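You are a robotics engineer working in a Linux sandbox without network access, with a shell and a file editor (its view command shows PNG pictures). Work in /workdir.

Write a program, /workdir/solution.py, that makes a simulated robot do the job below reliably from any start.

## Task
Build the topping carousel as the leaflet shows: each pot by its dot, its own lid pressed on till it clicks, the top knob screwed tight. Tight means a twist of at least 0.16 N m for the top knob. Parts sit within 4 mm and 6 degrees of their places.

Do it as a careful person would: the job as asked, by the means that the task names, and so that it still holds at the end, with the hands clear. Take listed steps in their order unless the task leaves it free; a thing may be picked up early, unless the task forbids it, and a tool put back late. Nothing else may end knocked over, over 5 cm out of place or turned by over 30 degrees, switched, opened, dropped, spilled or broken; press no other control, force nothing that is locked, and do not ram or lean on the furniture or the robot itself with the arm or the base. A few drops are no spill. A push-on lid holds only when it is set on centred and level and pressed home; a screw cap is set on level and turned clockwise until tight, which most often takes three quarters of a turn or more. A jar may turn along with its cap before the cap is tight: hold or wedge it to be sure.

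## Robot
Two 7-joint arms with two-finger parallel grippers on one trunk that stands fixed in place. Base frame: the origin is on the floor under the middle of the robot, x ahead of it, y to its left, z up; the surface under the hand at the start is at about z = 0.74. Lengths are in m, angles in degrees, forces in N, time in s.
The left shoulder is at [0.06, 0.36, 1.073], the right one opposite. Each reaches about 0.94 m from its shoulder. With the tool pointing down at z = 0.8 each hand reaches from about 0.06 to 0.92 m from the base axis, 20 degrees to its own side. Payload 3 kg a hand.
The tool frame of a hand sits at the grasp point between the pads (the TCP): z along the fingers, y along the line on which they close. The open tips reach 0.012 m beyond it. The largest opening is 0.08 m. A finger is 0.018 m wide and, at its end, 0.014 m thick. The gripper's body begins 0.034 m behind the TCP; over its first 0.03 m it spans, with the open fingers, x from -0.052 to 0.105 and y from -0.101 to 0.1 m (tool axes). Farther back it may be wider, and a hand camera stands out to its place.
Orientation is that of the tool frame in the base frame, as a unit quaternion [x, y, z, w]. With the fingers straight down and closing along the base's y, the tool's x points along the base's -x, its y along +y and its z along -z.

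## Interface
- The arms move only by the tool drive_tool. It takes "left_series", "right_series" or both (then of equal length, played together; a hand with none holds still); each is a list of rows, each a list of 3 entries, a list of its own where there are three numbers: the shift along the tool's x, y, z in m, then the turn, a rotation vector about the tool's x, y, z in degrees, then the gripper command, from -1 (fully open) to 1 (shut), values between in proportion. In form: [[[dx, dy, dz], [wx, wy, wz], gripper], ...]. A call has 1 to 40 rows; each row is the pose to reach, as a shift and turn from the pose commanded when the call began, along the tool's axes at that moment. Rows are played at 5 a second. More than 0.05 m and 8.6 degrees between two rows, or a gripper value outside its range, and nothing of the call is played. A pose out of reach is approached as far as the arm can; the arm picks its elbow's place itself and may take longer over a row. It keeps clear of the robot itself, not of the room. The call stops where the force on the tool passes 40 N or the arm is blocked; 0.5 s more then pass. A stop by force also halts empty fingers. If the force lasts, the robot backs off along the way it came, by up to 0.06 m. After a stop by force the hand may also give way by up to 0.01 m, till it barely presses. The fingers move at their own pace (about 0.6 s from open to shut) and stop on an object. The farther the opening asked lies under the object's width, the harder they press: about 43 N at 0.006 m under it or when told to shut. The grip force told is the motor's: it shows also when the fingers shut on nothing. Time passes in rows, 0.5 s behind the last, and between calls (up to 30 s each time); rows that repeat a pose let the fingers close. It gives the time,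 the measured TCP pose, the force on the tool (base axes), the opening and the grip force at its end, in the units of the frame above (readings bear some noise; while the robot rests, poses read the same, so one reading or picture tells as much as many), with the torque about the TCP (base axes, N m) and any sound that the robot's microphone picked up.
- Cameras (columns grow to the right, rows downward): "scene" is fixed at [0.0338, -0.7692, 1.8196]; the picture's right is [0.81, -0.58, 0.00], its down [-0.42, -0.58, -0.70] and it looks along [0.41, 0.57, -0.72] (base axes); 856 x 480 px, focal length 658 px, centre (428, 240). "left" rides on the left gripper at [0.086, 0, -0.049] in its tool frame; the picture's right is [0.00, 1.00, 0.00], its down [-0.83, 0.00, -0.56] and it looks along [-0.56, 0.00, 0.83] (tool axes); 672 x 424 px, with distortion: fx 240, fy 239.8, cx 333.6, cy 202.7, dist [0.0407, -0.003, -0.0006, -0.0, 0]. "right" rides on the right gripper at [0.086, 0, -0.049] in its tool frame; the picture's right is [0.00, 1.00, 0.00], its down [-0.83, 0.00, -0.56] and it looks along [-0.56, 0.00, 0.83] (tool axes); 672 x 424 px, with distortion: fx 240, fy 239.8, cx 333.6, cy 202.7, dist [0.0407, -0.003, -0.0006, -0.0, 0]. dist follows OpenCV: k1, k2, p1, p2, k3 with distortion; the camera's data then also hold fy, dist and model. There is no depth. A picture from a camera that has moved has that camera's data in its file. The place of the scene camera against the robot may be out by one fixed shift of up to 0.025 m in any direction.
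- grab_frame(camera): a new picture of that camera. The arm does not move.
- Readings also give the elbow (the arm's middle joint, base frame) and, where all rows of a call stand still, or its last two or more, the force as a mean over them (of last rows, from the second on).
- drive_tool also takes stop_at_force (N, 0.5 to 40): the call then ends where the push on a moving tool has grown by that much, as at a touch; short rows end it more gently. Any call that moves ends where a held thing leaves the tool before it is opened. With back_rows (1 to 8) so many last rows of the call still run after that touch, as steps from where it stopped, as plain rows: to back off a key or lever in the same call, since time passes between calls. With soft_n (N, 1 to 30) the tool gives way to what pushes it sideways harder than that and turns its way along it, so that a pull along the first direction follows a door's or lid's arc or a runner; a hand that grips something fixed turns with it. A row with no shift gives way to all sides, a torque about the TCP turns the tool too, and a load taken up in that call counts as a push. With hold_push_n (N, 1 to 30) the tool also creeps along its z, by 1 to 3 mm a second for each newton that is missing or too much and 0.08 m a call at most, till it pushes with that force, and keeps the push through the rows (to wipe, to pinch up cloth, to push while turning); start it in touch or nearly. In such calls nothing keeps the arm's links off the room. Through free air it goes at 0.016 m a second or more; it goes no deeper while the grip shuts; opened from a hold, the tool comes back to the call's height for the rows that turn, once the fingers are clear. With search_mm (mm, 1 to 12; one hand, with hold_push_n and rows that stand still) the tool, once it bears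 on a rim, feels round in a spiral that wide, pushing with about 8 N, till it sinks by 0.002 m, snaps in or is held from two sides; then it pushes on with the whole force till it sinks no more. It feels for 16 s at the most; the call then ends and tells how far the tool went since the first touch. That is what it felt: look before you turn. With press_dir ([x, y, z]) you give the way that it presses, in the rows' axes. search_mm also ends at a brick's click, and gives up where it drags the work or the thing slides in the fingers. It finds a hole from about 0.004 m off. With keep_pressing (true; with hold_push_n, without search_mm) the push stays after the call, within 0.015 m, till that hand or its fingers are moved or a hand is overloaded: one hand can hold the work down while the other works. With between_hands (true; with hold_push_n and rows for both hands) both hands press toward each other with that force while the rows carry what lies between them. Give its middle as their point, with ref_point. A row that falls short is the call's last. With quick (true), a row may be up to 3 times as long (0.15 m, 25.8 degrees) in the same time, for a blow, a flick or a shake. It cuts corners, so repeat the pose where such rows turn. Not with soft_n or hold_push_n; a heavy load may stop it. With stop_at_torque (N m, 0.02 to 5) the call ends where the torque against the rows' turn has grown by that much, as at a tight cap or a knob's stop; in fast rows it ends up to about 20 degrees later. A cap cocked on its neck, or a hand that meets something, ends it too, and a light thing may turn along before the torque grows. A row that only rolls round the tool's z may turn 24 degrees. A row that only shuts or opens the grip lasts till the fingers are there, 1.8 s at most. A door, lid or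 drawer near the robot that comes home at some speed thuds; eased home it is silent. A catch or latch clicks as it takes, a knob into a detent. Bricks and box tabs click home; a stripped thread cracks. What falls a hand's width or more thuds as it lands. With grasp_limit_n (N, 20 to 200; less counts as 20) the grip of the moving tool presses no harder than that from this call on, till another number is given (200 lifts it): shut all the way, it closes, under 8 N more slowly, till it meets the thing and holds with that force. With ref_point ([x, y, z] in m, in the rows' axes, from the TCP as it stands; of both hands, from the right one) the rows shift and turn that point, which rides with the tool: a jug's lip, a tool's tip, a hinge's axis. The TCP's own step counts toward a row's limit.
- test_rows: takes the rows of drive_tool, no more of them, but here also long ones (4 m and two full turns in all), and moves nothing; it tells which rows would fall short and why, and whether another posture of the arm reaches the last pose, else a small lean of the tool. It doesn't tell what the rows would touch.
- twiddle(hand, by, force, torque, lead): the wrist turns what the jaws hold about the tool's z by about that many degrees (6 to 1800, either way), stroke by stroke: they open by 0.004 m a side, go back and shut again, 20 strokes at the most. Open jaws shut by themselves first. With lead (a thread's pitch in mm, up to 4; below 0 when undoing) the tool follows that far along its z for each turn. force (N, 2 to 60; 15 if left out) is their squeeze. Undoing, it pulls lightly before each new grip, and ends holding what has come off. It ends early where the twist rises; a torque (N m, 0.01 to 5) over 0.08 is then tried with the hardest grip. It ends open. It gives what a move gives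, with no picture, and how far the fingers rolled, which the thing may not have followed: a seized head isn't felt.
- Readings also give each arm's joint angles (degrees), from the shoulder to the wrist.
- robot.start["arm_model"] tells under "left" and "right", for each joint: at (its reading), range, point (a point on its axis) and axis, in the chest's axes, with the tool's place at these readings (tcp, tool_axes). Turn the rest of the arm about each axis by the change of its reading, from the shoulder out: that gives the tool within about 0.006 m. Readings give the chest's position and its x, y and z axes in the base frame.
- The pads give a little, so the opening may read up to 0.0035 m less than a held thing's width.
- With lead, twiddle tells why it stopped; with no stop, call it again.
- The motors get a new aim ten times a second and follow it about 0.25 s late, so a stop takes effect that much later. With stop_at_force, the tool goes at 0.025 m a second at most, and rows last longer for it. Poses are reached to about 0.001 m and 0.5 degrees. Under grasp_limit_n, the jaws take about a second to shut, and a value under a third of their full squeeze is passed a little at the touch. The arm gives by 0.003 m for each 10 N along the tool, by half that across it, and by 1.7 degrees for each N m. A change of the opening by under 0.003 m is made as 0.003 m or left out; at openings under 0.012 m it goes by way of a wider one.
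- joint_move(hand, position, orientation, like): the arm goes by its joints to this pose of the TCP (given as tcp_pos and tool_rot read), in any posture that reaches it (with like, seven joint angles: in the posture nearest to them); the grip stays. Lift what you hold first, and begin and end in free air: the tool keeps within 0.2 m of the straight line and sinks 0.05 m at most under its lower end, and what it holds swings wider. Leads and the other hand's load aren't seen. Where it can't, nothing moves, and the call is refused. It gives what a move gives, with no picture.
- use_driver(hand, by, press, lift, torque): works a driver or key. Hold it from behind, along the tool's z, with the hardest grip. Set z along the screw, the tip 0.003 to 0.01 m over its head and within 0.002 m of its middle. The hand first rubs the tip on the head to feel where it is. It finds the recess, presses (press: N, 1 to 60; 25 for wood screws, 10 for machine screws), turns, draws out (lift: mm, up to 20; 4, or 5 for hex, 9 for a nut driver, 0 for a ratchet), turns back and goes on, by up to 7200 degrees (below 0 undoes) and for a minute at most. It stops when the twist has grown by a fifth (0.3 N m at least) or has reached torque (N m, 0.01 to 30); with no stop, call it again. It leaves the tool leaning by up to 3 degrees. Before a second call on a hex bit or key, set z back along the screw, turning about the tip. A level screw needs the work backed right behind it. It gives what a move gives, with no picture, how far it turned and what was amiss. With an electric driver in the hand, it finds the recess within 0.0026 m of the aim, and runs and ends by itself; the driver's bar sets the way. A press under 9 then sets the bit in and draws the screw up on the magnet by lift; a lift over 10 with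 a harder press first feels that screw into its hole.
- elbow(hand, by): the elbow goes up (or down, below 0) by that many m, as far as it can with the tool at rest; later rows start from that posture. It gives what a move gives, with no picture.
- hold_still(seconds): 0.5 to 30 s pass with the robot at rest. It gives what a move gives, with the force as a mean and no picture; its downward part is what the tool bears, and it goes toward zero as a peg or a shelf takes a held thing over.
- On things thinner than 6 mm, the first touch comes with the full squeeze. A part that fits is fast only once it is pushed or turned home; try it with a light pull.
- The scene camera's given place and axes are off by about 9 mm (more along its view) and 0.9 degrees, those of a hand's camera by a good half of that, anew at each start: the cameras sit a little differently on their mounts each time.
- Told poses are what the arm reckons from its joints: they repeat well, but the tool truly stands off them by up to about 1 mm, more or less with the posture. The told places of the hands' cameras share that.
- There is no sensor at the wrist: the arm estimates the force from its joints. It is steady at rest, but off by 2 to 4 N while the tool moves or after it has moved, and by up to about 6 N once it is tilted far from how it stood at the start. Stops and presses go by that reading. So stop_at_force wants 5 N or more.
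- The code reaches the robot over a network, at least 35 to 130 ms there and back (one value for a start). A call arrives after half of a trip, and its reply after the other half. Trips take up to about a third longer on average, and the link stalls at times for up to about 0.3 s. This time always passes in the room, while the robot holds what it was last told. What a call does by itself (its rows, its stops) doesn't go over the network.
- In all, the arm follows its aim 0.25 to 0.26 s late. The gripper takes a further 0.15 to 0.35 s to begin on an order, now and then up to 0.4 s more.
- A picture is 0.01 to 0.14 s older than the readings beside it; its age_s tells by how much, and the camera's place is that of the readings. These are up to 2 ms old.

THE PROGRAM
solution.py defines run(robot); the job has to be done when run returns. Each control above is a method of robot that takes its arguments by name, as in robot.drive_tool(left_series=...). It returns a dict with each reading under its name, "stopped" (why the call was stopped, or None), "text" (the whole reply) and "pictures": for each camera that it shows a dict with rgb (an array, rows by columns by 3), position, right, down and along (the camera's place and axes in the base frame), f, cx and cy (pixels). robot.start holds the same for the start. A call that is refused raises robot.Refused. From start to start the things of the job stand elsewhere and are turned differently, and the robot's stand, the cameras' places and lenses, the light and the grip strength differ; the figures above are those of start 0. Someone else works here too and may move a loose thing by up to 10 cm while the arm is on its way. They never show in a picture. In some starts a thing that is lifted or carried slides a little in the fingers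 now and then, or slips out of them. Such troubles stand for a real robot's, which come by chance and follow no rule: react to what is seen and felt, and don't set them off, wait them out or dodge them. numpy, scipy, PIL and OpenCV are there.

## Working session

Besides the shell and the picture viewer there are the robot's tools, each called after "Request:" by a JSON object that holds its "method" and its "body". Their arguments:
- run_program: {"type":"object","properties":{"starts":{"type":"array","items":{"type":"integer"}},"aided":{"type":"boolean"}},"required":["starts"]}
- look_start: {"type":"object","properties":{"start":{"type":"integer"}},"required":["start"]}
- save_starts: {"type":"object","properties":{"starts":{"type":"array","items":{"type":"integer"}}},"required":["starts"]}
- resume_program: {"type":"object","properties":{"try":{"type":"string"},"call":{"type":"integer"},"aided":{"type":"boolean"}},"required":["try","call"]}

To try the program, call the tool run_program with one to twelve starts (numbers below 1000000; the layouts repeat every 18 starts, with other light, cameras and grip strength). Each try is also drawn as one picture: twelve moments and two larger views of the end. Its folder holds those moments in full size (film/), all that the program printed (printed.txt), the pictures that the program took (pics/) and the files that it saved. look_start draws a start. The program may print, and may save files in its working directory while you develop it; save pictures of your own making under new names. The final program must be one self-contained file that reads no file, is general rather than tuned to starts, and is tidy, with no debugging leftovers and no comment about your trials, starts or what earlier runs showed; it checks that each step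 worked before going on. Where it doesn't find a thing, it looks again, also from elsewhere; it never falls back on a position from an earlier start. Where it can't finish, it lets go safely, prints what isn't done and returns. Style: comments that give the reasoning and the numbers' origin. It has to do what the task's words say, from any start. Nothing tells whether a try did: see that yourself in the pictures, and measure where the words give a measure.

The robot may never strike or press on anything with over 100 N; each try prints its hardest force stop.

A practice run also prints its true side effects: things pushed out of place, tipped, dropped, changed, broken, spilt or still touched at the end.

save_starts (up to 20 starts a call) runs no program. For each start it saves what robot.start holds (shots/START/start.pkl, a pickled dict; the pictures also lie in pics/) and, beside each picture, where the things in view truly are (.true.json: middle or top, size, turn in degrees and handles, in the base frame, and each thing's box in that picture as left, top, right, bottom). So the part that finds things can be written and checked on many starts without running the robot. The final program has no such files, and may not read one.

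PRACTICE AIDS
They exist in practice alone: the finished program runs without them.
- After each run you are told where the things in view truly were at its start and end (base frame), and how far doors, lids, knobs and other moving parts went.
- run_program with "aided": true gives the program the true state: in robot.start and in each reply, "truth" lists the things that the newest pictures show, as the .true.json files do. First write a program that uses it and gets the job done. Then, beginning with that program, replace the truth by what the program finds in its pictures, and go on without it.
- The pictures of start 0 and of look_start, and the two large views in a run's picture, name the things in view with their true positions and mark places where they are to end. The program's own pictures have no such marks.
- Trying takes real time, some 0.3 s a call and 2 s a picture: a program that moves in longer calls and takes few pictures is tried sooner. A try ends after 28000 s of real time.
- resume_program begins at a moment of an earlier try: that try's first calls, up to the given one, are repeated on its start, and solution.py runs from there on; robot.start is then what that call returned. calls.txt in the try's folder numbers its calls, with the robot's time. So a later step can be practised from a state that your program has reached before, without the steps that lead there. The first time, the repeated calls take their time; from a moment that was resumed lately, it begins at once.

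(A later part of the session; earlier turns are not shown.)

View /workdir/dev/m.png

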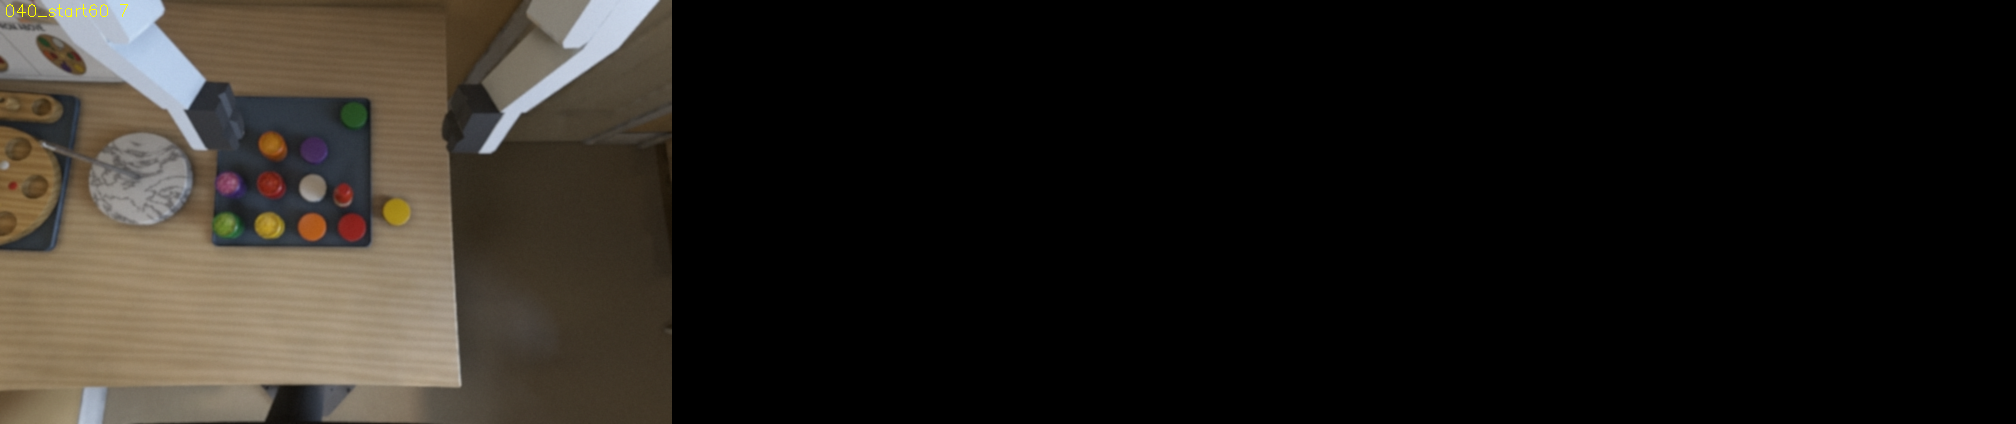

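```bash
cd /workdir; ls; ls dev; wc -l dev/src/*; ls runs | tail -20
```

```text
dev
pics
runs
shots
solution.py
start0
b2.py
b2s.py
bench.py
build.py
built.py
built_v1.py
data.py
debug.py
dump.py
eps
faults.py
faults_drop.py
faults_tuck.py
g1.py
g2.py
g3.py
g4.py
g5.py
geo.py
ideal.py
ih.py
k1.py
k2.py
k3.py
k4.py
k5.py
k6.py
kin.py
kn.py
l2.py
l3.py
l4.py
l5.py
left0.png
left1.png
lib.py
lids.py
logm.py
low.py
m.png
m0.npy
m0r.npy
m2.png
mini.py
mont.py
n1.py
nb.py
p.py
r1.py
right0.png
right1.png
s1.py
s2.py
s3.py
s4.py
scene0.png
scene1.png
sl.py
src
src_v1
src_v2
src_v3
src_v4
src_v5
src_v6
sub.py
survey.py
t1.py
t10.py
t2.py
t3.py
t4.py
t5.py
t6.py
t7.py
t8.py
t9.py
table.pkl
tr.py
ty.py
v.sh
v1.py
v2.py
why.py
    73 dev/src/10_head.py
   213 dev/src/20_shapes.py
   432 dev/src/30_vision.py
   232 dev/src/40_arm.py
   384 dev/src/50_table.py
   681 dev/src/60_job.py
  2015 total
036_start47
036_start49
037_start47
037_start49
038_start50
038_start51
038_start52
038_start53
038_start54
038_start55
039_start52
039_start56
039_start57
039_start58
040_start57
040_start59
040_start60
040_start61
040_start62
040_start63
```

```bash
cd /workdir; cat dev/src/10_head* dev/src/20_shapes*
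```

```text
"""Builds the topping carousel of the leaflet.

Order of the leaflet: bearing ring, turntable, six pots, six lids, spacer column,
bottle tier, knob, two bottles.

Everything is found with the hand cameras. Each part has a small model of its edges,
which is fitted to the pictures. The same fit, over views from several sides, tells how
each camera sits on its mount. A part is looked at again just before it is gripped,
in the fingers just before it is set down, and once more after the hand has left it.

Lengths are in m and angles in degrees. The sizes of parts and hand were measured in
hand-camera pictures and by the grip's opening, unless the robot's description gives them.
"""
import collections
import contextlib
import copy
import itertools

import cv2
import numpy as np
from scipy.linalg import block_diag
from scipy.spatial.transform import Rotation

TABLE_Z = 0.74           # given with the robot
TRAY_FLOOR = 0.004       # the trays' floors lie this far above the table
TRAY_RIM = 0.009         # and their rims this far
UP = np.array([0.0, 0.0, 1.0])


class Trouble(Exception):
    """A step went wrong in a way that a fresh look and another try may mend."""


def about_z(degrees):
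    return Rotation.from_euler("z", degrees, degrees=True).as_matrix()


def heading(degrees):
    return np.array([np.cos(np.radians(degrees)), np.sin(np.radians(degrees)), 0.0])


def bearing(vector):
    return np.degrees(np.arctan2(vector[1], vector[0]))


def wrap(degrees, period=360):
    return (degrees + period / 2) % period - period / 2


def apart(a, b):
    """Distance between two places, seen from above."""
    return float(np.hypot(a[0] - b[0], a[1] - b[1]))


def at_height(place, z):
    return np.array([place[0], place[1], z])


def ramp(x, zero, one):
    return np.clip((x - zero) / (one - zero), 0, 1)


def tool_rotation(yaw, pitch):
    """The tool's axes, with the jaws closing along a level line.

    At yaw 0 and pitch 0 the fingers point down and the camera is on the robot's side.
    A pitch above 0 lowers the camera; one below 0 lifts it over the fingertips.
    """
    yaw, pitch = np.broadcast_arrays(yaw, pitch)
    turn = Rotation.from_euler("ZY", np.stack([yaw, -pitch], -1), degrees=True)
    return turn.as_matrix() @ np.diag([-1.0, 1.0, -1.0])


# ---------------------------------------------------------------------------- the parts

# The turntable's dots, counter-clockwise from its own x axis, as the leaflet draws them.
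DOTS = ("orange", "purple", "yellow", "red", "white", "green")
ORDER = ("ring", "turntable",
         *(f"{colour} {kind}" for kind in ("pot", "lid")
           for colour in ("yellow", "purple", "orange", "green", "white", "red")),
         "spacer", "tier", "knob", "green bottle", "red bottle")
FLAT = ("turntable", "tier")                   # the two wide parts, whose yaw matters
WELL_CIRCLE, DOT_CIRCLE = 0.087, 0.047
TIER_WELL = 0.054        # from the tier's bore to either bottle well


def circle(radius, z, x=0.0, y=0.0, start=0.0, sweep=360.0):
    """Points and tangents along a level circle or arc."""
    count = max(4, int(np.clip(radius / 0.0008, 16, 90) * sweep / 360))
    angle = np.radians(start + (np.arange(count) + 0.5) * sweep / count)
    cos, sin = np.cos(angle), np.sin(angle)
    return np.c_[x + radius * cos, y + radius * sin, z + 0 * cos, -sin, cos, 0 * cos]


def hidden(points, eye, cylinders):
    """Which points are hidden from the eye by upright cylinders (x, y, r, low, high)."""
    x, y, radius, low, high = cylinders.T
    ray = eye - points
    rise = np.where(abs(ray[:, 2:]) < 1e-6, 1e-6, ray[:, 2:])
    ends = (low - points[:, 2:]) / rise, (high - 2e-4 - points[:, 2:]) / rise
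    first, last = np.maximum(np.minimum(*ends), 0), np.minimum(np.maximum(*ends), 1)
    dx, dy = x - points[:, :1], y - points[:, 1:2]
    nearest = (dx * ray[:, :1] + dy * ray[:, 1:2]) / ((ray[:, :2] ** 2).sum(1)[:, None] + 1e-12)
    nearest = np.minimum(np.maximum(nearest, first), last)
    miss = np.hypot(dx - nearest * ray[:, :1], dy - nearest * ray[:, 1:2])
    return ((first < last) & (miss < radius - 2e-4)).any(1)


class Shape:
    """A part's form, with the origin in the middle of its underside.

    profile: (radius, height) of its turned body; edges: its sharp edges;
    core: (radius, height) of level discs that show its colour;
    grip: where along its axis it is held, and the opening read then;
    fallen: the same for when it has fallen over.
    """

    def __init__(self, profile, edges, core, grip=None, fallen=None, plates=()):
        self.profile, self.edges, self.core = np.array(profile), np.vstack(edges), core
        self.grip, self.fallen = grip, fallen or grip
        self.walls = np.array([(*a, *b) for a, b in itertools.pairwise(profile)
                               if b[1] - a[1] > 0.003])
        steps = [(0, 0, r0 + (r1 - r0) * (i + (r1 < r0)) / n,
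                  z0 + (z1 - z0) * i / n, z0 + (z1 - z0) * (i + 1) / n)
                 for r0, z0, r1, z1 in self.walls
                 for n in [1 if r0 == r1 else 4] for i in range(n)]
        self.cylinders = np.array(steps + list(plates))
        self.pieces = [np.vstack([circle(radius, z, x, y)[:, :3] for z in (low, high)])
                       for x, y, radius, low, high in self.cylinders]
        self.height = self.profile[-1, 1]
        self.radius = max(np.hypot(*piece[:, :2].T).max() for piece in self.pieces)
        underside = [circle(radius, 0)[:, :3] for radius in np.arange(0.01, profile[0][0], 0.02)]
        self.skin = np.vstack(self.pieces + underside)[::2]

    def outline(self, eye):
        """Points and tangents of the edges and silhouettes that show from this eye."""
        parts = [self.edges]
        distance, azimuth = np.hypot(*eye[:2]), np.arctan2(eye[1], eye[0])
        for r0, z0, r1, z1 in self.walls:
            slope = (r1 - r0) / (z1 - z0)
            cosine = (r0 + slope * (eye[2] - z0)) / max(distance, 1e-6)
            if abs(cosine) < 0.95:
                along = np.linspace(0.15, 0.85, int(np.clip((z1 - z0) / 0.003, 3, 16)))
                radius, z = r0 + (r1 - r0) * along, z0 + (z1 - z0) * along
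                for angle in azimuth + np.arccos(cosine) * np.array([-1, 1]):
                    cos, sin = np.cos(angle), np.sin(angle)
                    parts.append(np.c_[radius * cos, radius * sin, z,
                                       np.tile([slope * cos, slope * sin, 1], (len(z), 1))])
        parts = np.vstack(parts)
        return parts[~hidden(parts[:, :3], eye, self.cylinders)]


def around(radius, size, z):
    return [circle(size, z, *(radius * heading(60 * i))[:2]) for i in range(6)]


BORE = 0.0053
TIER_SIDES = np.array([(x, y, 0.014, 1, 0, 0) for x in np.linspace(-0.05, 0.05, 16)
                       for y in (-0.027, 0.027)])
SHAPES = {
    "foot": Shape([(0.0943, 0), (0.0943, 0.024), (0.005, 0.024), (0.005, 0.166),
                   (0.004, 0.166), (0.004, 0.179)],
                  [circle(0.0943, 0.024)], [(0.085, 0.024)]),
    "ring": Shape([(0.027, 0), (0.027, 0.012)],
                  [circle(0.027, 0), circle(0.027, 0.012), circle(BORE, 0.012)],
                  [(0.023, 0.012)], grip=(0.0148, 0.0517), fallen=(0.006, 0.0525)),
    "turntable": Shape([(0.12, 0), (0.12, 0.014), (0.017, 0.014), (0.017, 0.04)],
                       [circle(0.12, 0.014), circle(0.017, 0.04), circle(BORE, 0.04),
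                        *around(WELL_CIRCLE, 0.0245, 0.014), *around(DOT_CIRCLE, 0.0083, 0.014)],
                       [(0.11, 0.014)], grip=(0.0295, 0.0338)),
    "pot": Shape([(0.0228, 0), (0.0263, 0.0323), (0.0244, 0.0323), (0.0244, 0.043)],
                 [circle(0.0228, 0), circle(0.0263, 0.0323), circle(0.0244, 0.043),
                  circle(0.0218, 0.043)],
                 [(0.019, 0.012), (0.021, 0.04)], grip=(0.034, 0.0502), fallen=(0.03, 0.0502)),
    "lid": Shape([(0.028, 0), (0.028, 0.015)],
                 [circle(0.028, 0), circle(0.024, 0), circle(0.028, 0.015)],
                 [(0.024, 0.015)], grip=(0.016, 0.054), fallen=(0.0075, 0.055)),
    "spacer": Shape([(0.013, 0), (0.013, 0.06)],
                    [circle(0.013, 0), circle(0.013, 0.06), circle(BORE, 0.06)],
                    [(0.01, 0.01), (0.01, 0.03), (0.01, 0.055)], grip=(0.045, 0.025)),
    "tier": Shape([(0.013, 0.014), (0.013, 0.03)],
                  [circle(0.013, 0.03), circle(BORE, 0.03), TIER_SIDES,
                   circle(0.019, 0.014, TIER_WELL), circle(0.019, 0.014, -TIER_WELL),
                   circle(0.027, 0.014, 0.053, 0, -90, 180), circle(0.027, 0.014, -0.053, 0, 90, 180)],
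                  [(0.024, 0.014)], grip=(0.0285, 0.025),
                  plates=[(x, 0, 0.027, 0, 0.014) for x in np.linspace(-0.053, 0.053, 7)]),
    "knob": Shape([(0.0157, 0), (0.0157, 0.023), (0.0087, 0.0284)],
                  [circle(0.0157, 0), circle(0.004, 0), circle(0.0157, 0.023), circle(0.0087, 0.0284)],
                  [(0.012, 0.01), (0.012, 0.023)], grip=(0.016, 0.0313)),
    "bottle": Shape([(0.018, 0), (0.018, 0.0548), (0.0088, 0.07), (0.0088, 0.076),
                     (0.0098, 0.076), (0.0098, 0.09)],
                    [circle(0.018, 0.0015), circle(0.018, 0.019), circle(0.018, 0.042),
                     circle(0.0098, 0.09)],
                    [(0.012, 0.008), (0.012, 0.055), (0.007, 0.082)],
                    grip=(0.082, 0.0204), fallen=(0.045, 0.0355)),
}
SPINDLE_TIP = TABLE_Z + SHAPES["foot"].height
# Height above the table of each part that goes on the spindle: the parts below it, added up.
STACK = {"ring": 0.024, "turntable": 0.036, "spacer": 0.076, "tier": 0.136, "knob": 0.166}


def dip(pitch):
    """How much lower a leaning fingertip (0.018 wide, 0.012 long) reaches than an upright one."""
    lean = np.radians(abs(pitch))
    return 0.009 * np.sin(lean) - 0.012 * (1 - np.cos(lean))


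class Thing:
    """One part and what is known of its whereabouts."""

    def __init__(self, kind, colour):
        self.kind, self.colour, self.shape = kind, colour, SHAPES[kind]
        self.name = f"{colour} {kind}" if kind in ("pot", "lid", "bottle") else kind
        self.pos, self.rot = None, np.eye(3)
        self.done = self.doubted = False

    def put(self, pos, rot):
        """The same thing in another pose."""
        other = copy.copy(self)
        other.pos, other.rot = pos, rot
        return other

    def turn_over(self):
        self.pos, self.rot = self.to_base(self.shape.height * UP), self.rot * [1, -1, -1]

    @property
    def yaw(self):
        return bearing(self.rot[:, 0])

    @property
    def tilt(self):
        return np.degrees(np.arccos(np.clip(self.rot[2, 2], -1, 1)))

    @property
    def plumb(self):
        """Whether its axis is taken to be exactly upright, either way up."""
        return abs(self.rot[2, 2]) > 1 - 1e-8

    @property
    def top(self):
        return self.to_base(self.shape.skin)[:, 2].max()

    @property
    def bottom(self):
        return self.to_base(self.shape.skin)[:, 2].min()

    @property
    def width(self):
        return (self.shape.grip if self.tilt < 35 else self.shape.fallen)[1]

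    def grip_point(self, yaw, pitch, shallow):
        """Where the TCP goes. A shallow grip (up to 1) draws the hand back, to reach farther or
        to stay over a rim, but leaves 0.005 m of the thing's axis between the fingertips."""
        point = self.to_base([0, 0, (self.shape.grip if self.tilt < 35 else self.shape.fallen)[0]])
        if self.tilt < 35:
            point[2] += dip(pitch)
        else:
            point[2] = max(point[2], self.bottom + 0.016 + dip(pitch))
        crest = max(self.pos[2], self.to_base(self.shape.height * UP)[2])
        leeway = np.clip(crest + dip(pitch) - point[2] + 0.007, 0, 0.012)
        return point - shallow * leeway * tool_rotation(yaw, pitch)[..., 2]

    def to_base(self, points):
        return self.pos + np.asarray(points) @ self.rot.T

    def to_own(self, points):
        return (points - self.pos) @ self.rot

    def outline(self, view, others=()):
        """Edge points and tangents that this view should show, in the base frame."""
        own = self.shape.outline(self.to_own(view.eye))
        points, tangents = self.to_base(own[:, :3]), own[:, 3:] @ self.rot.T
        keep = view.sees(points) & self.in_the_open(points, view, others)
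        return points[keep], tangents[keep]

    def in_plain_view(self, view, others):
        whole = self.shape.outline(self.to_own(view.eye))
        return len(self.outline(view, others)[0]) > 0.7 * len(whole)

    def in_the_open(self, points, view, others):
        shown = np.ones(len(points), bool)
        for other in others:
            if other.name != self.name and apart(other.pos, self.pos) < other.shape.radius + 0.15:
                shown &= ~hidden(other.to_own(points), other.to_own(view.eye), other.shape.cylinders)
        return shown
```

```bash
cd /workdir; cat dev/src/30_vision*
```

```text
# ---------------------------------------------------------------------------- the hand

OPEN = 0.08
CLEARANCE = 0.016        # how much wider than a part the fingers open to pass it


def finger_boxes(width):
    """Both fingers as boxes (x, y, z from; x, y, z to): pad, slanted middle and root."""
    one = np.array([(-0.0095, 0, -0.006, 0.0095, 0.0145, 0.012),
                    (-0.0105, 0, -0.014, 0.0105, 0.020, -0.006),
                    (-0.0105, 0.008, -0.034, 0.0105, 0.025, -0.014)])
    one[:, [1, 4]] += width / 2
    return np.vstack([one, one[:, [0, 4, 2, 3, 1, 5]] * [1, -1, 1, 1, -1, 1]])


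# Palm, the block opposite the camera, the camera on its stick, and the wrist.
BODY_BOXES = np.array([(-0.032, -0.102, -0.1, 0.032, 0.102, -0.034),
                       (-0.054, -0.045, -0.13, 0.0, 0.045, -0.044),
                       (0.072, -0.026, -0.09, 0.112, 0.026, -0.034),
                       (0.0, -0.02, -0.115, 0.1, 0.02, -0.08),
                       (-0.05, -0.05, -0.27, 0.05, 0.05, -0.1)])


def corners(box):
    return np.array(list(itertools.product(*box.reshape(2, 3).T)))


def surface(boxes, spacing):
    """Points all over the faces of some boxes."""
    points = []
    for box in boxes:
        lines = [np.linspace(a, b, int((b - a) / spacing) + 2) for a, b in box.reshape(2, 3).T]
        grid = np.stack(np.meshgrid(*lines), -1).reshape(-1, 3)
        points.append(grid[((grid == box[:3]) | (grid == box[3:])).any(1)])
    return np.vstack(points)


# The points lie close enough for the spindle not to slip between them.
BODY = surface(BODY_BOXES, 0.012)
# From the wrist's middle, with y along the sixth joint's axis and z towards the elbow.
FOREARM = surface(np.array([(-0.055, -0.12, -0.04, 0.055, 0.12, 0.2),
                            (-0.06, -0.08, 0.2, 0.06, 0.08, 0.32)]), 0.014)
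HALF_BALL = np.array([np.cos(drop) * heading(azimuth) - np.sin(drop) * UP
                      for drop in np.radians([0, 30, 60, 85]) for azimuth in range(0, 360, 30)])


# ---------------------------------------------------------------------------- seeing

# Hue (degrees), least saturation and least brightness of each colour after white balance.
# The ranges take in both a pot and its filling.
HUES = {"red": (-12, 11, 0.55, 0.2), "orange": (17, 35, 0.66, 0.5),
        "yellow": (41, 58, 0.55, 0.5), "green": (66, 150, 0.35, 0.12),
        "purple": (-105, -24, 0.27, 0.2), "brass": (30, 52, 0.55, 0.25),
        "wood": (27, 42, 0.42, 0.35)}
SEEN = 0.25              # edges match by 0.3 to 0.9 on a part, and by less than this beside it
TABLE_TINT = np.array([1.12, 1.0, 0.82])       # the table's colour when marble shows neutral


def faint_slope(brightness):
    """The slope, in grey levels a pixel, of an edge that counts by half. The cameras' grain
    makes about 1 and the wood's figure up to 3 in full light; in shadow, all edges are fainter."""
    return np.clip(1 + 0.04 * brightness, 2, 5)


class Camera:
    """What is learnt about a hand camera: its true seat on the mount and its tint."""

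    def __init__(self, picture, tcp, tool):
        eye, axes = self.told(picture)
        self.eye_in_tool, self.axes_in_tool = (eye - tcp) @ tool, tool.T @ axes
        self.forget()

    def forget(self):
        self.shift, self.turn, self.gain = np.zeros(3), np.eye(3), np.ones(3)
        self.doubt = 0.01                      # how far the seat may still be off

    def balance(self, views):
        """Set the white balance from the strip of table in front of the trays."""
        floor = Floor(views)
        strip = (floor.x > 0.3) & (floor.x < 0.48) & (abs(floor.y - 0.15) < 0.45)
        laid = [floor.seen(view, view.image, TABLE_Z) for view in views]
        colour = np.median(np.vstack([image[strip & (weight > 0.5)] for image, weight in laid]), 0)
        self.gain = TABLE_TINT / (colour / colour[1])
        for view in views:
            view.refresh()

    @staticmethod
    def told(picture):
        axes = np.column_stack([picture["right"], picture["down"], picture["along"]])
        return np.array(picture["position"], float), Rotation.from_matrix(axes).as_matrix()


class View:
    """A picture with the camera's place and the pose of the hand that took it."""

    def __init__(self, picture, camera, width):
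        self.camera, self.width = camera, width
        self.told_eye, self.told_axes = camera.told(picture)
        self.tool = self.told_axes @ camera.axes_in_tool.T
        self.tcp = self.told_eye - self.tool @ camera.eye_in_tool
        self.focal = np.array([picture["f"], picture.get("fy", picture["f"])])
        self.centre = np.array([picture["cx"], picture["cy"]])
        self.lens = np.array(picture.get("dist", np.zeros(5)), float)
        self.image = cv2.GaussianBlur(picture["rgb"].astype(np.float32), (0, 0), 0.7)
        self.tensor = None
        self.refresh()

    def refresh(self):
        """Take over the camera's latest calibration."""
        self.eye = self.told_eye + self.told_axes @ self.camera.shift
        self.axes = self.told_axes @ self.camera.turn
        self.paints = {}
        # The fingers, and the palm's rounded edge as it shows at the picture's border.
        self.hand = (np.vstack([finger_boxes(self.width), (-0.03, -0.1, -0.04, 0.012, 0.1, -0.034)])
                     + self.camera.doubt * np.array([-1, -1, -1, 1, 1, 1]))
        self.free = np.ones(self.image.shape[:2], np.uint8)
        for box in self.hand:
            outline = self.project(self.tcp + corners(box) @ self.tool.T)
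            cv2.fillConvexPoly(self.free, cv2.convexHull(outline.round().astype(np.int32)), 0)

    def project(self, points):
        local = (points - self.eye) @ self.axes
        depth = np.maximum(local[..., 2], 1e-3)
        x, y = np.clip(local[..., 0] / depth, -3, 3), np.clip(local[..., 1] / depth, -3, 3)
        k1, k2, p1, p2, k3 = self.lens
        r2 = x * x + y * y
        bounded = np.minimum(r2, 4)            # the lens formula folds back far outside the frame
        scale = 1 + bounded * (k1 + bounded * (k2 + bounded * k3))
        return np.stack([x * scale + 2 * p1 * x * y + p2 * (r2 + 2 * x * x),
                         y * scale + 2 * p2 * x * y + p1 * (r2 + 2 * y * y)],
                        -1) * self.focal + self.centre

    @staticmethod
    def sample(image, pixels, mode=cv2.INTER_LINEAR):
        grid = pixels.reshape(pixels.shape[0], -1, 2).astype(np.float32)
        values = cv2.remap(image, grid, None, mode)
        return values.reshape(pixels.shape[:-1] + image.shape[2:])

    def sees(self, points):
        """Which points lie in the frame and not behind the hand."""
        pixels = self.project(points)
        framed = ((pixels > 4) & (pixels < np.array(self.free.shape[::-1]) - 5)).all(1)
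        eye, ray = (self.eye - self.tcp) @ self.tool, (points - self.eye) @ self.tool
        walls = (self.hand.reshape(-1, 2, 3) - eye) / (ray[:, None, None] + 1e-12)
        enters, leaves = walls.min(2).max(2), walls.max(2).min(2)
        return framed & ~((enters < np.minimum(leaves, 1)) & (leaves > 0)).any(1)

    def paint(self, colour):
        """How well each pixel matches a named colour, from 0 to 1."""
        if not self.paints:
            balanced = self.image * self.camera.gain.astype(np.float32)
            hue, saturation, value = cv2.split(cv2.cvtColor(balanced, cv2.COLOR_RGB2HSV))
            # The cameras set their exposure themselves: brightness counts against the picture's.
            self.paints["hsv"] = wrap(hue), saturation, value / np.median(value[::4, ::4])
        if colour not in self.paints:
            hue, saturation, value = self.paints["hsv"]
            if colour == "black":              # 0.2 to 0.35 on the black parts, 0.3 to 0.45 on a tray
                match = ramp(value, 0.7, 0.25) * ramp(saturation, 0.6, 0.4)
            elif colour == "white":
                match = ramp(saturation, 0.22, 0.13) * ramp(value, 0.6, 0.9)
            else:
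                low, high, strong, bright = HUES[colour]
                match = (ramp(hue, low - 6, low) * ramp(hue, high + 6, high)
                         * ramp(saturation, strong - 0.12, strong) * ramp(value, bright / 2, bright))
            self.paints[colour] = match.astype(np.float32)
        return self.paints[colour]

    def normals(self, points, tangents):
        pixels = self.project(points)
        along = self.project(points + 1e-4 * tangents) - pixels
        along /= np.linalg.norm(along, axis=1)[:, None] + 1e-12
        return pixels, along, along[:, ::-1] * [1, -1]

    def find_edges(self, points, tangents, reach):
        """For each model point, how many pixels away the nearest clear edge runs."""
        pixels, along, normal = self.normals(points, tangents)
        steps = np.arange(-reach - 1, reach + 1.01, 0.5)
        probes = (pixels[:, None, None] + normal[:, None, None] * steps[:, None, None]
                  + along[:, None, None] * np.array([[-1.2], [0], [1.2]]))
        colours = self.sample(self.image, probes, cv2.INTER_CUBIC).mean(2)
        slope = np.linalg.norm(colours[:, 2:] - colours[:, :-2], axis=2)
        before, here, after, steps = slope[:, :-2], slope[:, 1:-1], slope[:, 2:], steps[2:-2]
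        merit = np.where((here >= before) & (here >= after), here, 0) * np.exp(-(steps / reach) ** 2)
        best = np.arange(len(points)), merit.argmax(1)
        bend = np.minimum(before[best] - 2 * here[best] + after[best], -1e-6)
        offset = steps[best[1]] + np.clip(0.25 * (before[best] - after[best]) / bend, -0.5, 0.5)
        return offset, normal, ramp(here[best] / faint_slope(colours.mean((1, 2))), 0.4, 1.4) * (merit[best] > 0)

    def edge_match(self, points, tangents, shifts):
        """How well the picture's edges run along the model's, summed, at each shift."""
        if self.tensor is None:
            soft = cv2.GaussianBlur(self.image, (0, 0), 0.7)
            gx, gy = (cv2.Sobel(soft, cv2.CV_32F, *order, scale=0.125) for order in ((1, 0), (0, 1)))
            tensor = np.stack([(gx * gx - gy * gy).sum(2), 2 * (gx * gy).sum(2)], -1)
            self.tensor = tensor / ((gx * gx + gy * gy).sum(2) + faint_slope(soft.mean(2)) ** 2)[..., None]
        normal = self.normals(points, tangents)[2]
        doubled = np.c_[normal[:, 0] ** 2 - normal[:, 1] ** 2, 2 * normal.prod(1)]
        return (self.sample(self.tensor, self.project(points + shifts[:, None])) * doubled).sum((1, 2))


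def adjust(views, things, slack, others=(), reaches=(4, 2.5, 1.5, 1.5), camera=None, yaw=0):
    """Move things until their outlines lie on the edges of the pictures.

    slack says how far they are expected to be off: along and about x, y and z, with these
    axes turned by yaw. If a camera is named, its seat on the mount is fitted as well.
    """
    spread = np.r_[slack[:3], np.radians(slack[3:])] + 1e-7
    frame = np.kron(np.eye(2), about_z(yaw))
    seat = np.diag([0.008 ** -2] * 3 + [np.radians(1) ** -2] * 3)   # as the description gives it
    stiffness = block_diag(*[frame @ np.diag(spread ** -2) @ frame.T] * len(things),
                           *[seat] * bool(camera))
    moved = np.zeros(len(stiffness))
    for reach in reaches:
        blocks = []
        for view, (index, thing) in itertools.product(views, enumerate(things)):
            points, tangents = thing.outline(view, others)
            if len(points) < 8:
                continue
            offset, normal, weight = view.find_edges(points, tangents, reach)
            probes = view.project(points[:, None] + 1e-5 * np.vstack([np.zeros(3), np.eye(3)]))
            pull = np.einsum("nij,nj->ni", probes[:, 1:] - probes[:, :1], normal) / 1e-5
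            slopes, columns = np.c_[pull, np.cross(points - thing.pos, pull)], 6 * index + np.arange(6)
            if camera:
                slopes = np.c_[slopes, -pull @ view.told_axes,
                               -np.cross(points - view.eye, pull) @ view.axes]
                columns = np.r_[columns, len(moved) - 6 + np.arange(6)]
            blocks.append((columns, slopes, offset, weight))
        step = np.zeros(len(moved))
        for _ in range(6):                     # reweighting lets stray edges drop out
            system, load = stiffness.copy(), -stiffness @ moved
            for columns, slopes, offset, weight in blocks:
                miss = (offset - slopes @ step[columns]) / (0.4 * reach)
                weighted = slopes.T * weight / (1 + miss ** 2) ** 2
                system[np.ix_(columns, columns)] += weighted @ slopes
                load[columns] += weighted @ offset
            step = np.linalg.solve(system, load)
        moved += step
        for thing, change in zip(things, step.reshape(-1, 6)):
            thing.pos = thing.pos + change[:3]
            thing.rot = Rotation.from_rotvec(change[3:]).as_matrix() @ thing.rot
        if camera:
            camera.shift = camera.shift + step[-6:-3]
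            camera.turn = camera.turn @ Rotation.from_rotvec(step[-3:]).as_matrix()
            for view in views:
                view.refresh()


def align(views, thing, span, others=(), turns=(0,), lifts=(0,), step=0.002):
    """Put a thing where, within span, its outline best meets edges, and tell how well it does."""
    line = np.arange(-span, span + 1e-6, step)
    shifts = np.array(list(itertools.product(line, line, lifts)))
    start, best = thing.rot, (-np.inf, np.zeros(3), thing.rot)
    for turn in turns:
        thing.rot = about_z(turn) @ start
        total, count = np.zeros(len(shifts)), 0
        for view in views:
            points, tangents = thing.outline(view, others)
            if len(points) >= 8:
                every = 1 + len(points) // 160
                total += view.edge_match(points[::every], tangents[::every], shifts)
                count += len(points[::every])
        # Where the pictures can't decide, the present estimate wins.
        score = (total / (count + 10) - 0.03 * np.linalg.norm(shifts, axis=1) / span
                 - 0.001 * abs(turn))
        if score.max() > best[0]:
            best = score.max(), shifts[score.argmax()], thing.rot
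    thing.pos, thing.rot = thing.pos + best[1], best[2]
    return best[0]


def evidence(views, thing, others=(), ballast=15):
    """How well a thing's edges and its colour show where it is thought to be (each 0 to 1).

    A few points alone prove nothing, so some more, the ballast, count as missed.
    """
    edges, colours = [0.0, ballast], [0.0, 3.0]
    discs = np.vstack([circle(radius * part, z)[::2, :3] for radius, z in thing.shape.core
                       for part in (0.55, 0.9)])
    for view in views:
        points, tangents = thing.outline(view, others)
        if len(points) >= 8:
            match = view.edge_match(points, tangents, np.zeros((1, 3)))
            edges = np.add(edges, [match[0], len(points)])
        points = thing.to_base(discs)
        points = points[view.sees(points) & thing.in_the_open(points, view, others)]
        if len(points):
            match = view.sample(view.paint(thing.colour), view.project(points))
            colours = np.add(colours, [match.sum(), len(match)])
    return edges[0] / edges[1], colours[0] / colours[1]


def snugness(views, thing, others):
    """The share of a fitted outline that has an edge within a pixel. A wrong pose on the right
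    blob has edges running near its outline too, but two or three pixels off."""
    hits, count = 0.0, 15
    for view in views:
        points, tangents = thing.outline(view, others)
        if len(points) >= 8:
            offset, _, weight = view.find_edges(points, tangents, 2.5)
            hits, count = hits + weight @ np.exp(-offset ** 2), count + len(points)
    return hits / count


def shows_other_face(view, lid, others):
    """Whether a close view shows that a lid lies the other way round than was thought.

    Only its open face has an inner edge. That matches by 0.75 or more, a closed face by under 0.2.
    """
    eye = lid.to_own(view.eye)
    edge = circle(0.024, lid.shape.height * (eye[2] > 0))
    points, tangents = lid.to_base(edge[:, :3]), edge[:, 3:] @ lid.rot.T
    shown = view.sees(points) & lid.in_the_open(points, view, others)
    if shown.mean() < 0.5 or abs(eye[2]) < 0.4 * np.linalg.norm(eye):      # too little of it shows
        return False
    match = view.edge_match(points[shown], tangents[shown], np.zeros((1, 3)))[0] / shown.sum()
    note("face", lid.name, "eye %.2f match %.2f" % (eye[2] / np.linalg.norm(eye), match))  # DBG
    return (match > 0.45) == (eye[2] > 0)


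class Floor:
    """Pictures laid onto a grid over the part of the table that the arms can reach."""

    STEP = 0.004

    def __init__(self, views):
        self.views, self.pixels = views, {}
        self.x, self.y = np.meshgrid(np.arange(0.2, 1.06, self.STEP),
                                     np.arange(-0.75, 1.1, self.STEP), indexing="ij")
        self.points = np.stack([self.x, self.y], -1)

    def seen(self, view, image, z):
        """A picture laid onto the level z, and where it has anything to tell."""
        if (view, z) not in self.pixels:
            pixels = view.project(np.stack([self.x, self.y, z + 0 * self.x], -1))
            # Flatter than some 35 degrees, things hide one another too much.
            steep = ramp(np.hypot(self.x - view.eye[0], self.y - view.eye[1]) / (view.eye[2] - z), 1.5, 0.8)
            weight = view.sample(view.free, pixels) * steep
            self.pixels[view, z] = pixels.astype(np.float32), weight.astype(np.float32)
        pixels, weight = self.pixels[view, z]
        return view.sample(image, pixels), weight

    def mean(self, images, z):
        maps = [self.seen(view, image, z) for view, image in zip(self.views, images)]
        return sum(m * weight for m, weight in maps) / (sum(weight for _, weight in maps) + 0.1)

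    def stencil(self, reach, yaw):
        """For the cells round a middle one, how far they lie from it along and across a yaw."""
        line = np.arange(-int(reach / self.STEP), int(reach / self.STEP) + 1) * self.STEP
        return abs(np.tensordot(about_z(-yaw)[:2, :2], np.meshgrid(line, line, indexing="ij"), 1))

    def smooth(self, values, radius, half_length=0.0, yaw=0.0):
        """The mean over a disc, or over a bar with round ends."""
        along, across = self.stencil(radius + half_length, yaw)
        kernel = np.hypot(np.maximum(along - half_length, 0), across) <= radius
        return cv2.filter2D(values, -1, np.float32(kernel / kernel.sum()))

    def framed(self, values, size, yaw):
        """By how much the values just inside a rectangle's border pass those just outside it."""
        along, across = self.stencil(0.65 * max(size), yaw)
        out = np.maximum(along - size[0] / 2, across - size[1] / 2) / 0.006
        kernel = -out * np.exp(-out ** 2 / 2)
        return cv2.filter2D(values, -1, np.float32(kernel / kernel[kernel > 0].sum()))

    def near(self, place, radius):
        return np.hypot(self.x - place[0], self.y - place[1]) < radius

    def peaks(self, scores, count, spacing=0.03, least=0.05):
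        """The best places in a stack of score maps, each with its map's number."""
        score, found = np.max(scores, 0), []
        while len(found) < count and score.max() > least:
            best = np.unravel_index(score.argmax(), score.shape)
            found.append((self.points[best], np.argmax([layer[best] for layer in scores])))
            score[self.near(self.points[best], spacing)] = 0
        return found

    def standing(self, thing, allowed):
        """Places and yaws where the views show the thing's colour through its whole
        height, and not all round it."""
        paints = [view.paint(thing.colour) for view in self.views]
        cuts = [(radius, self.mean(paints, TABLE_Z + TRAY_FLOOR / 2 + z)) for radius, z in thing.shape.core]
        half_length, yaws = (TIER_WELL, range(0, 180, 15)) if thing.kind == "tier" else (0, [0])
        scores = []
        for yaw in yaws:
            inside = [self.smooth(cut, radius, half_length, yaw) for radius, cut in cuts]
            round_about = self.smooth(cuts[-1][1], cuts[-1][0] + 0.025, half_length, yaw)
            scores.append(allowed * ((np.mean(inside, 0) + np.min(inside, 0)) / 2 - 0.7 * round_about))
        # Every shadow on a tray looks black, so the black parts need more candidates.
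        count = 24 if thing.colour == "black" else 8
        return [(place, yaws[layer]) for place, layer in self.peaks(scores, count)]

    def blobs(self, thing, others, heights):
        """Places, not far above the given heights, where the views agree on a patch of the
        thing's colour that no other thing accounts for. Those near its last place come first."""
        paints = [view.paint(thing.colour).copy() for view in self.views]
        for (view, paint), other in itertools.product(zip(self.views, paints), others):
            for piece in other.shape.pieces * (other.colour == thing.colour):
                outline = view.project(other.to_base(piece)).round().astype(np.int32)
                cv2.fillConvexPoly(paint, cv2.convexHull(outline), 0)
        radius, support = 0.8 * thing.shape.core[0][0], cv2.dilate(heights, np.ones((13, 13)))
        levels, scores = np.arange(TABLE_Z + 0.012, SPINDLE_TIP + 0.02, 0.01), []
        likely = 1 if thing.pos is None else 1 + 2 * self.near(thing.pos, 0.15)
        for z in levels:
            cut = self.mean(paints, z)
            scores.append((self.smooth(cut, radius) - 0.7 * self.smooth(cut, radius + 0.03))
                          * (z > heights) * (z < support + 0.04) * likely)
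        return [at_height(place, levels[layer]) for place, layer in self.peaks(scores, 6)]


class Relief:
    """A map of heights in cells of 2 mm, to keep the hands clear of things."""

    STEP, CORNER, SIZE = 0.002, np.array([0.1, -0.9]), (560, 1100)

    def __init__(self, heights):
        self.heights = np.full(self.SIZE, heights, np.float32)

    @classmethod
    def cells(cls, points):
        return np.clip(((points[..., :2] - cls.CORNER) / cls.STEP).round().astype(np.int32),
                       0, np.subtract(cls.SIZE, 1))

    def at(self, points):
        return self.heights[tuple(np.moveaxis(self.cells(points), -1, 0))]

    def draw(self, points, z):
        """Set the height under a convex body."""
        cv2.fillConvexPoly(self.heights, cv2.convexHull(np.int32(self.cells(points)[:, ::-1])), float(z))

    def widened(self, margin):
        size = 2 * round(margin / self.STEP) + 1
        return Relief(cv2.dilate(self.heights, cv2.getStructuringElement(cv2.MORPH_ELLIPSE, (size, size))))
```

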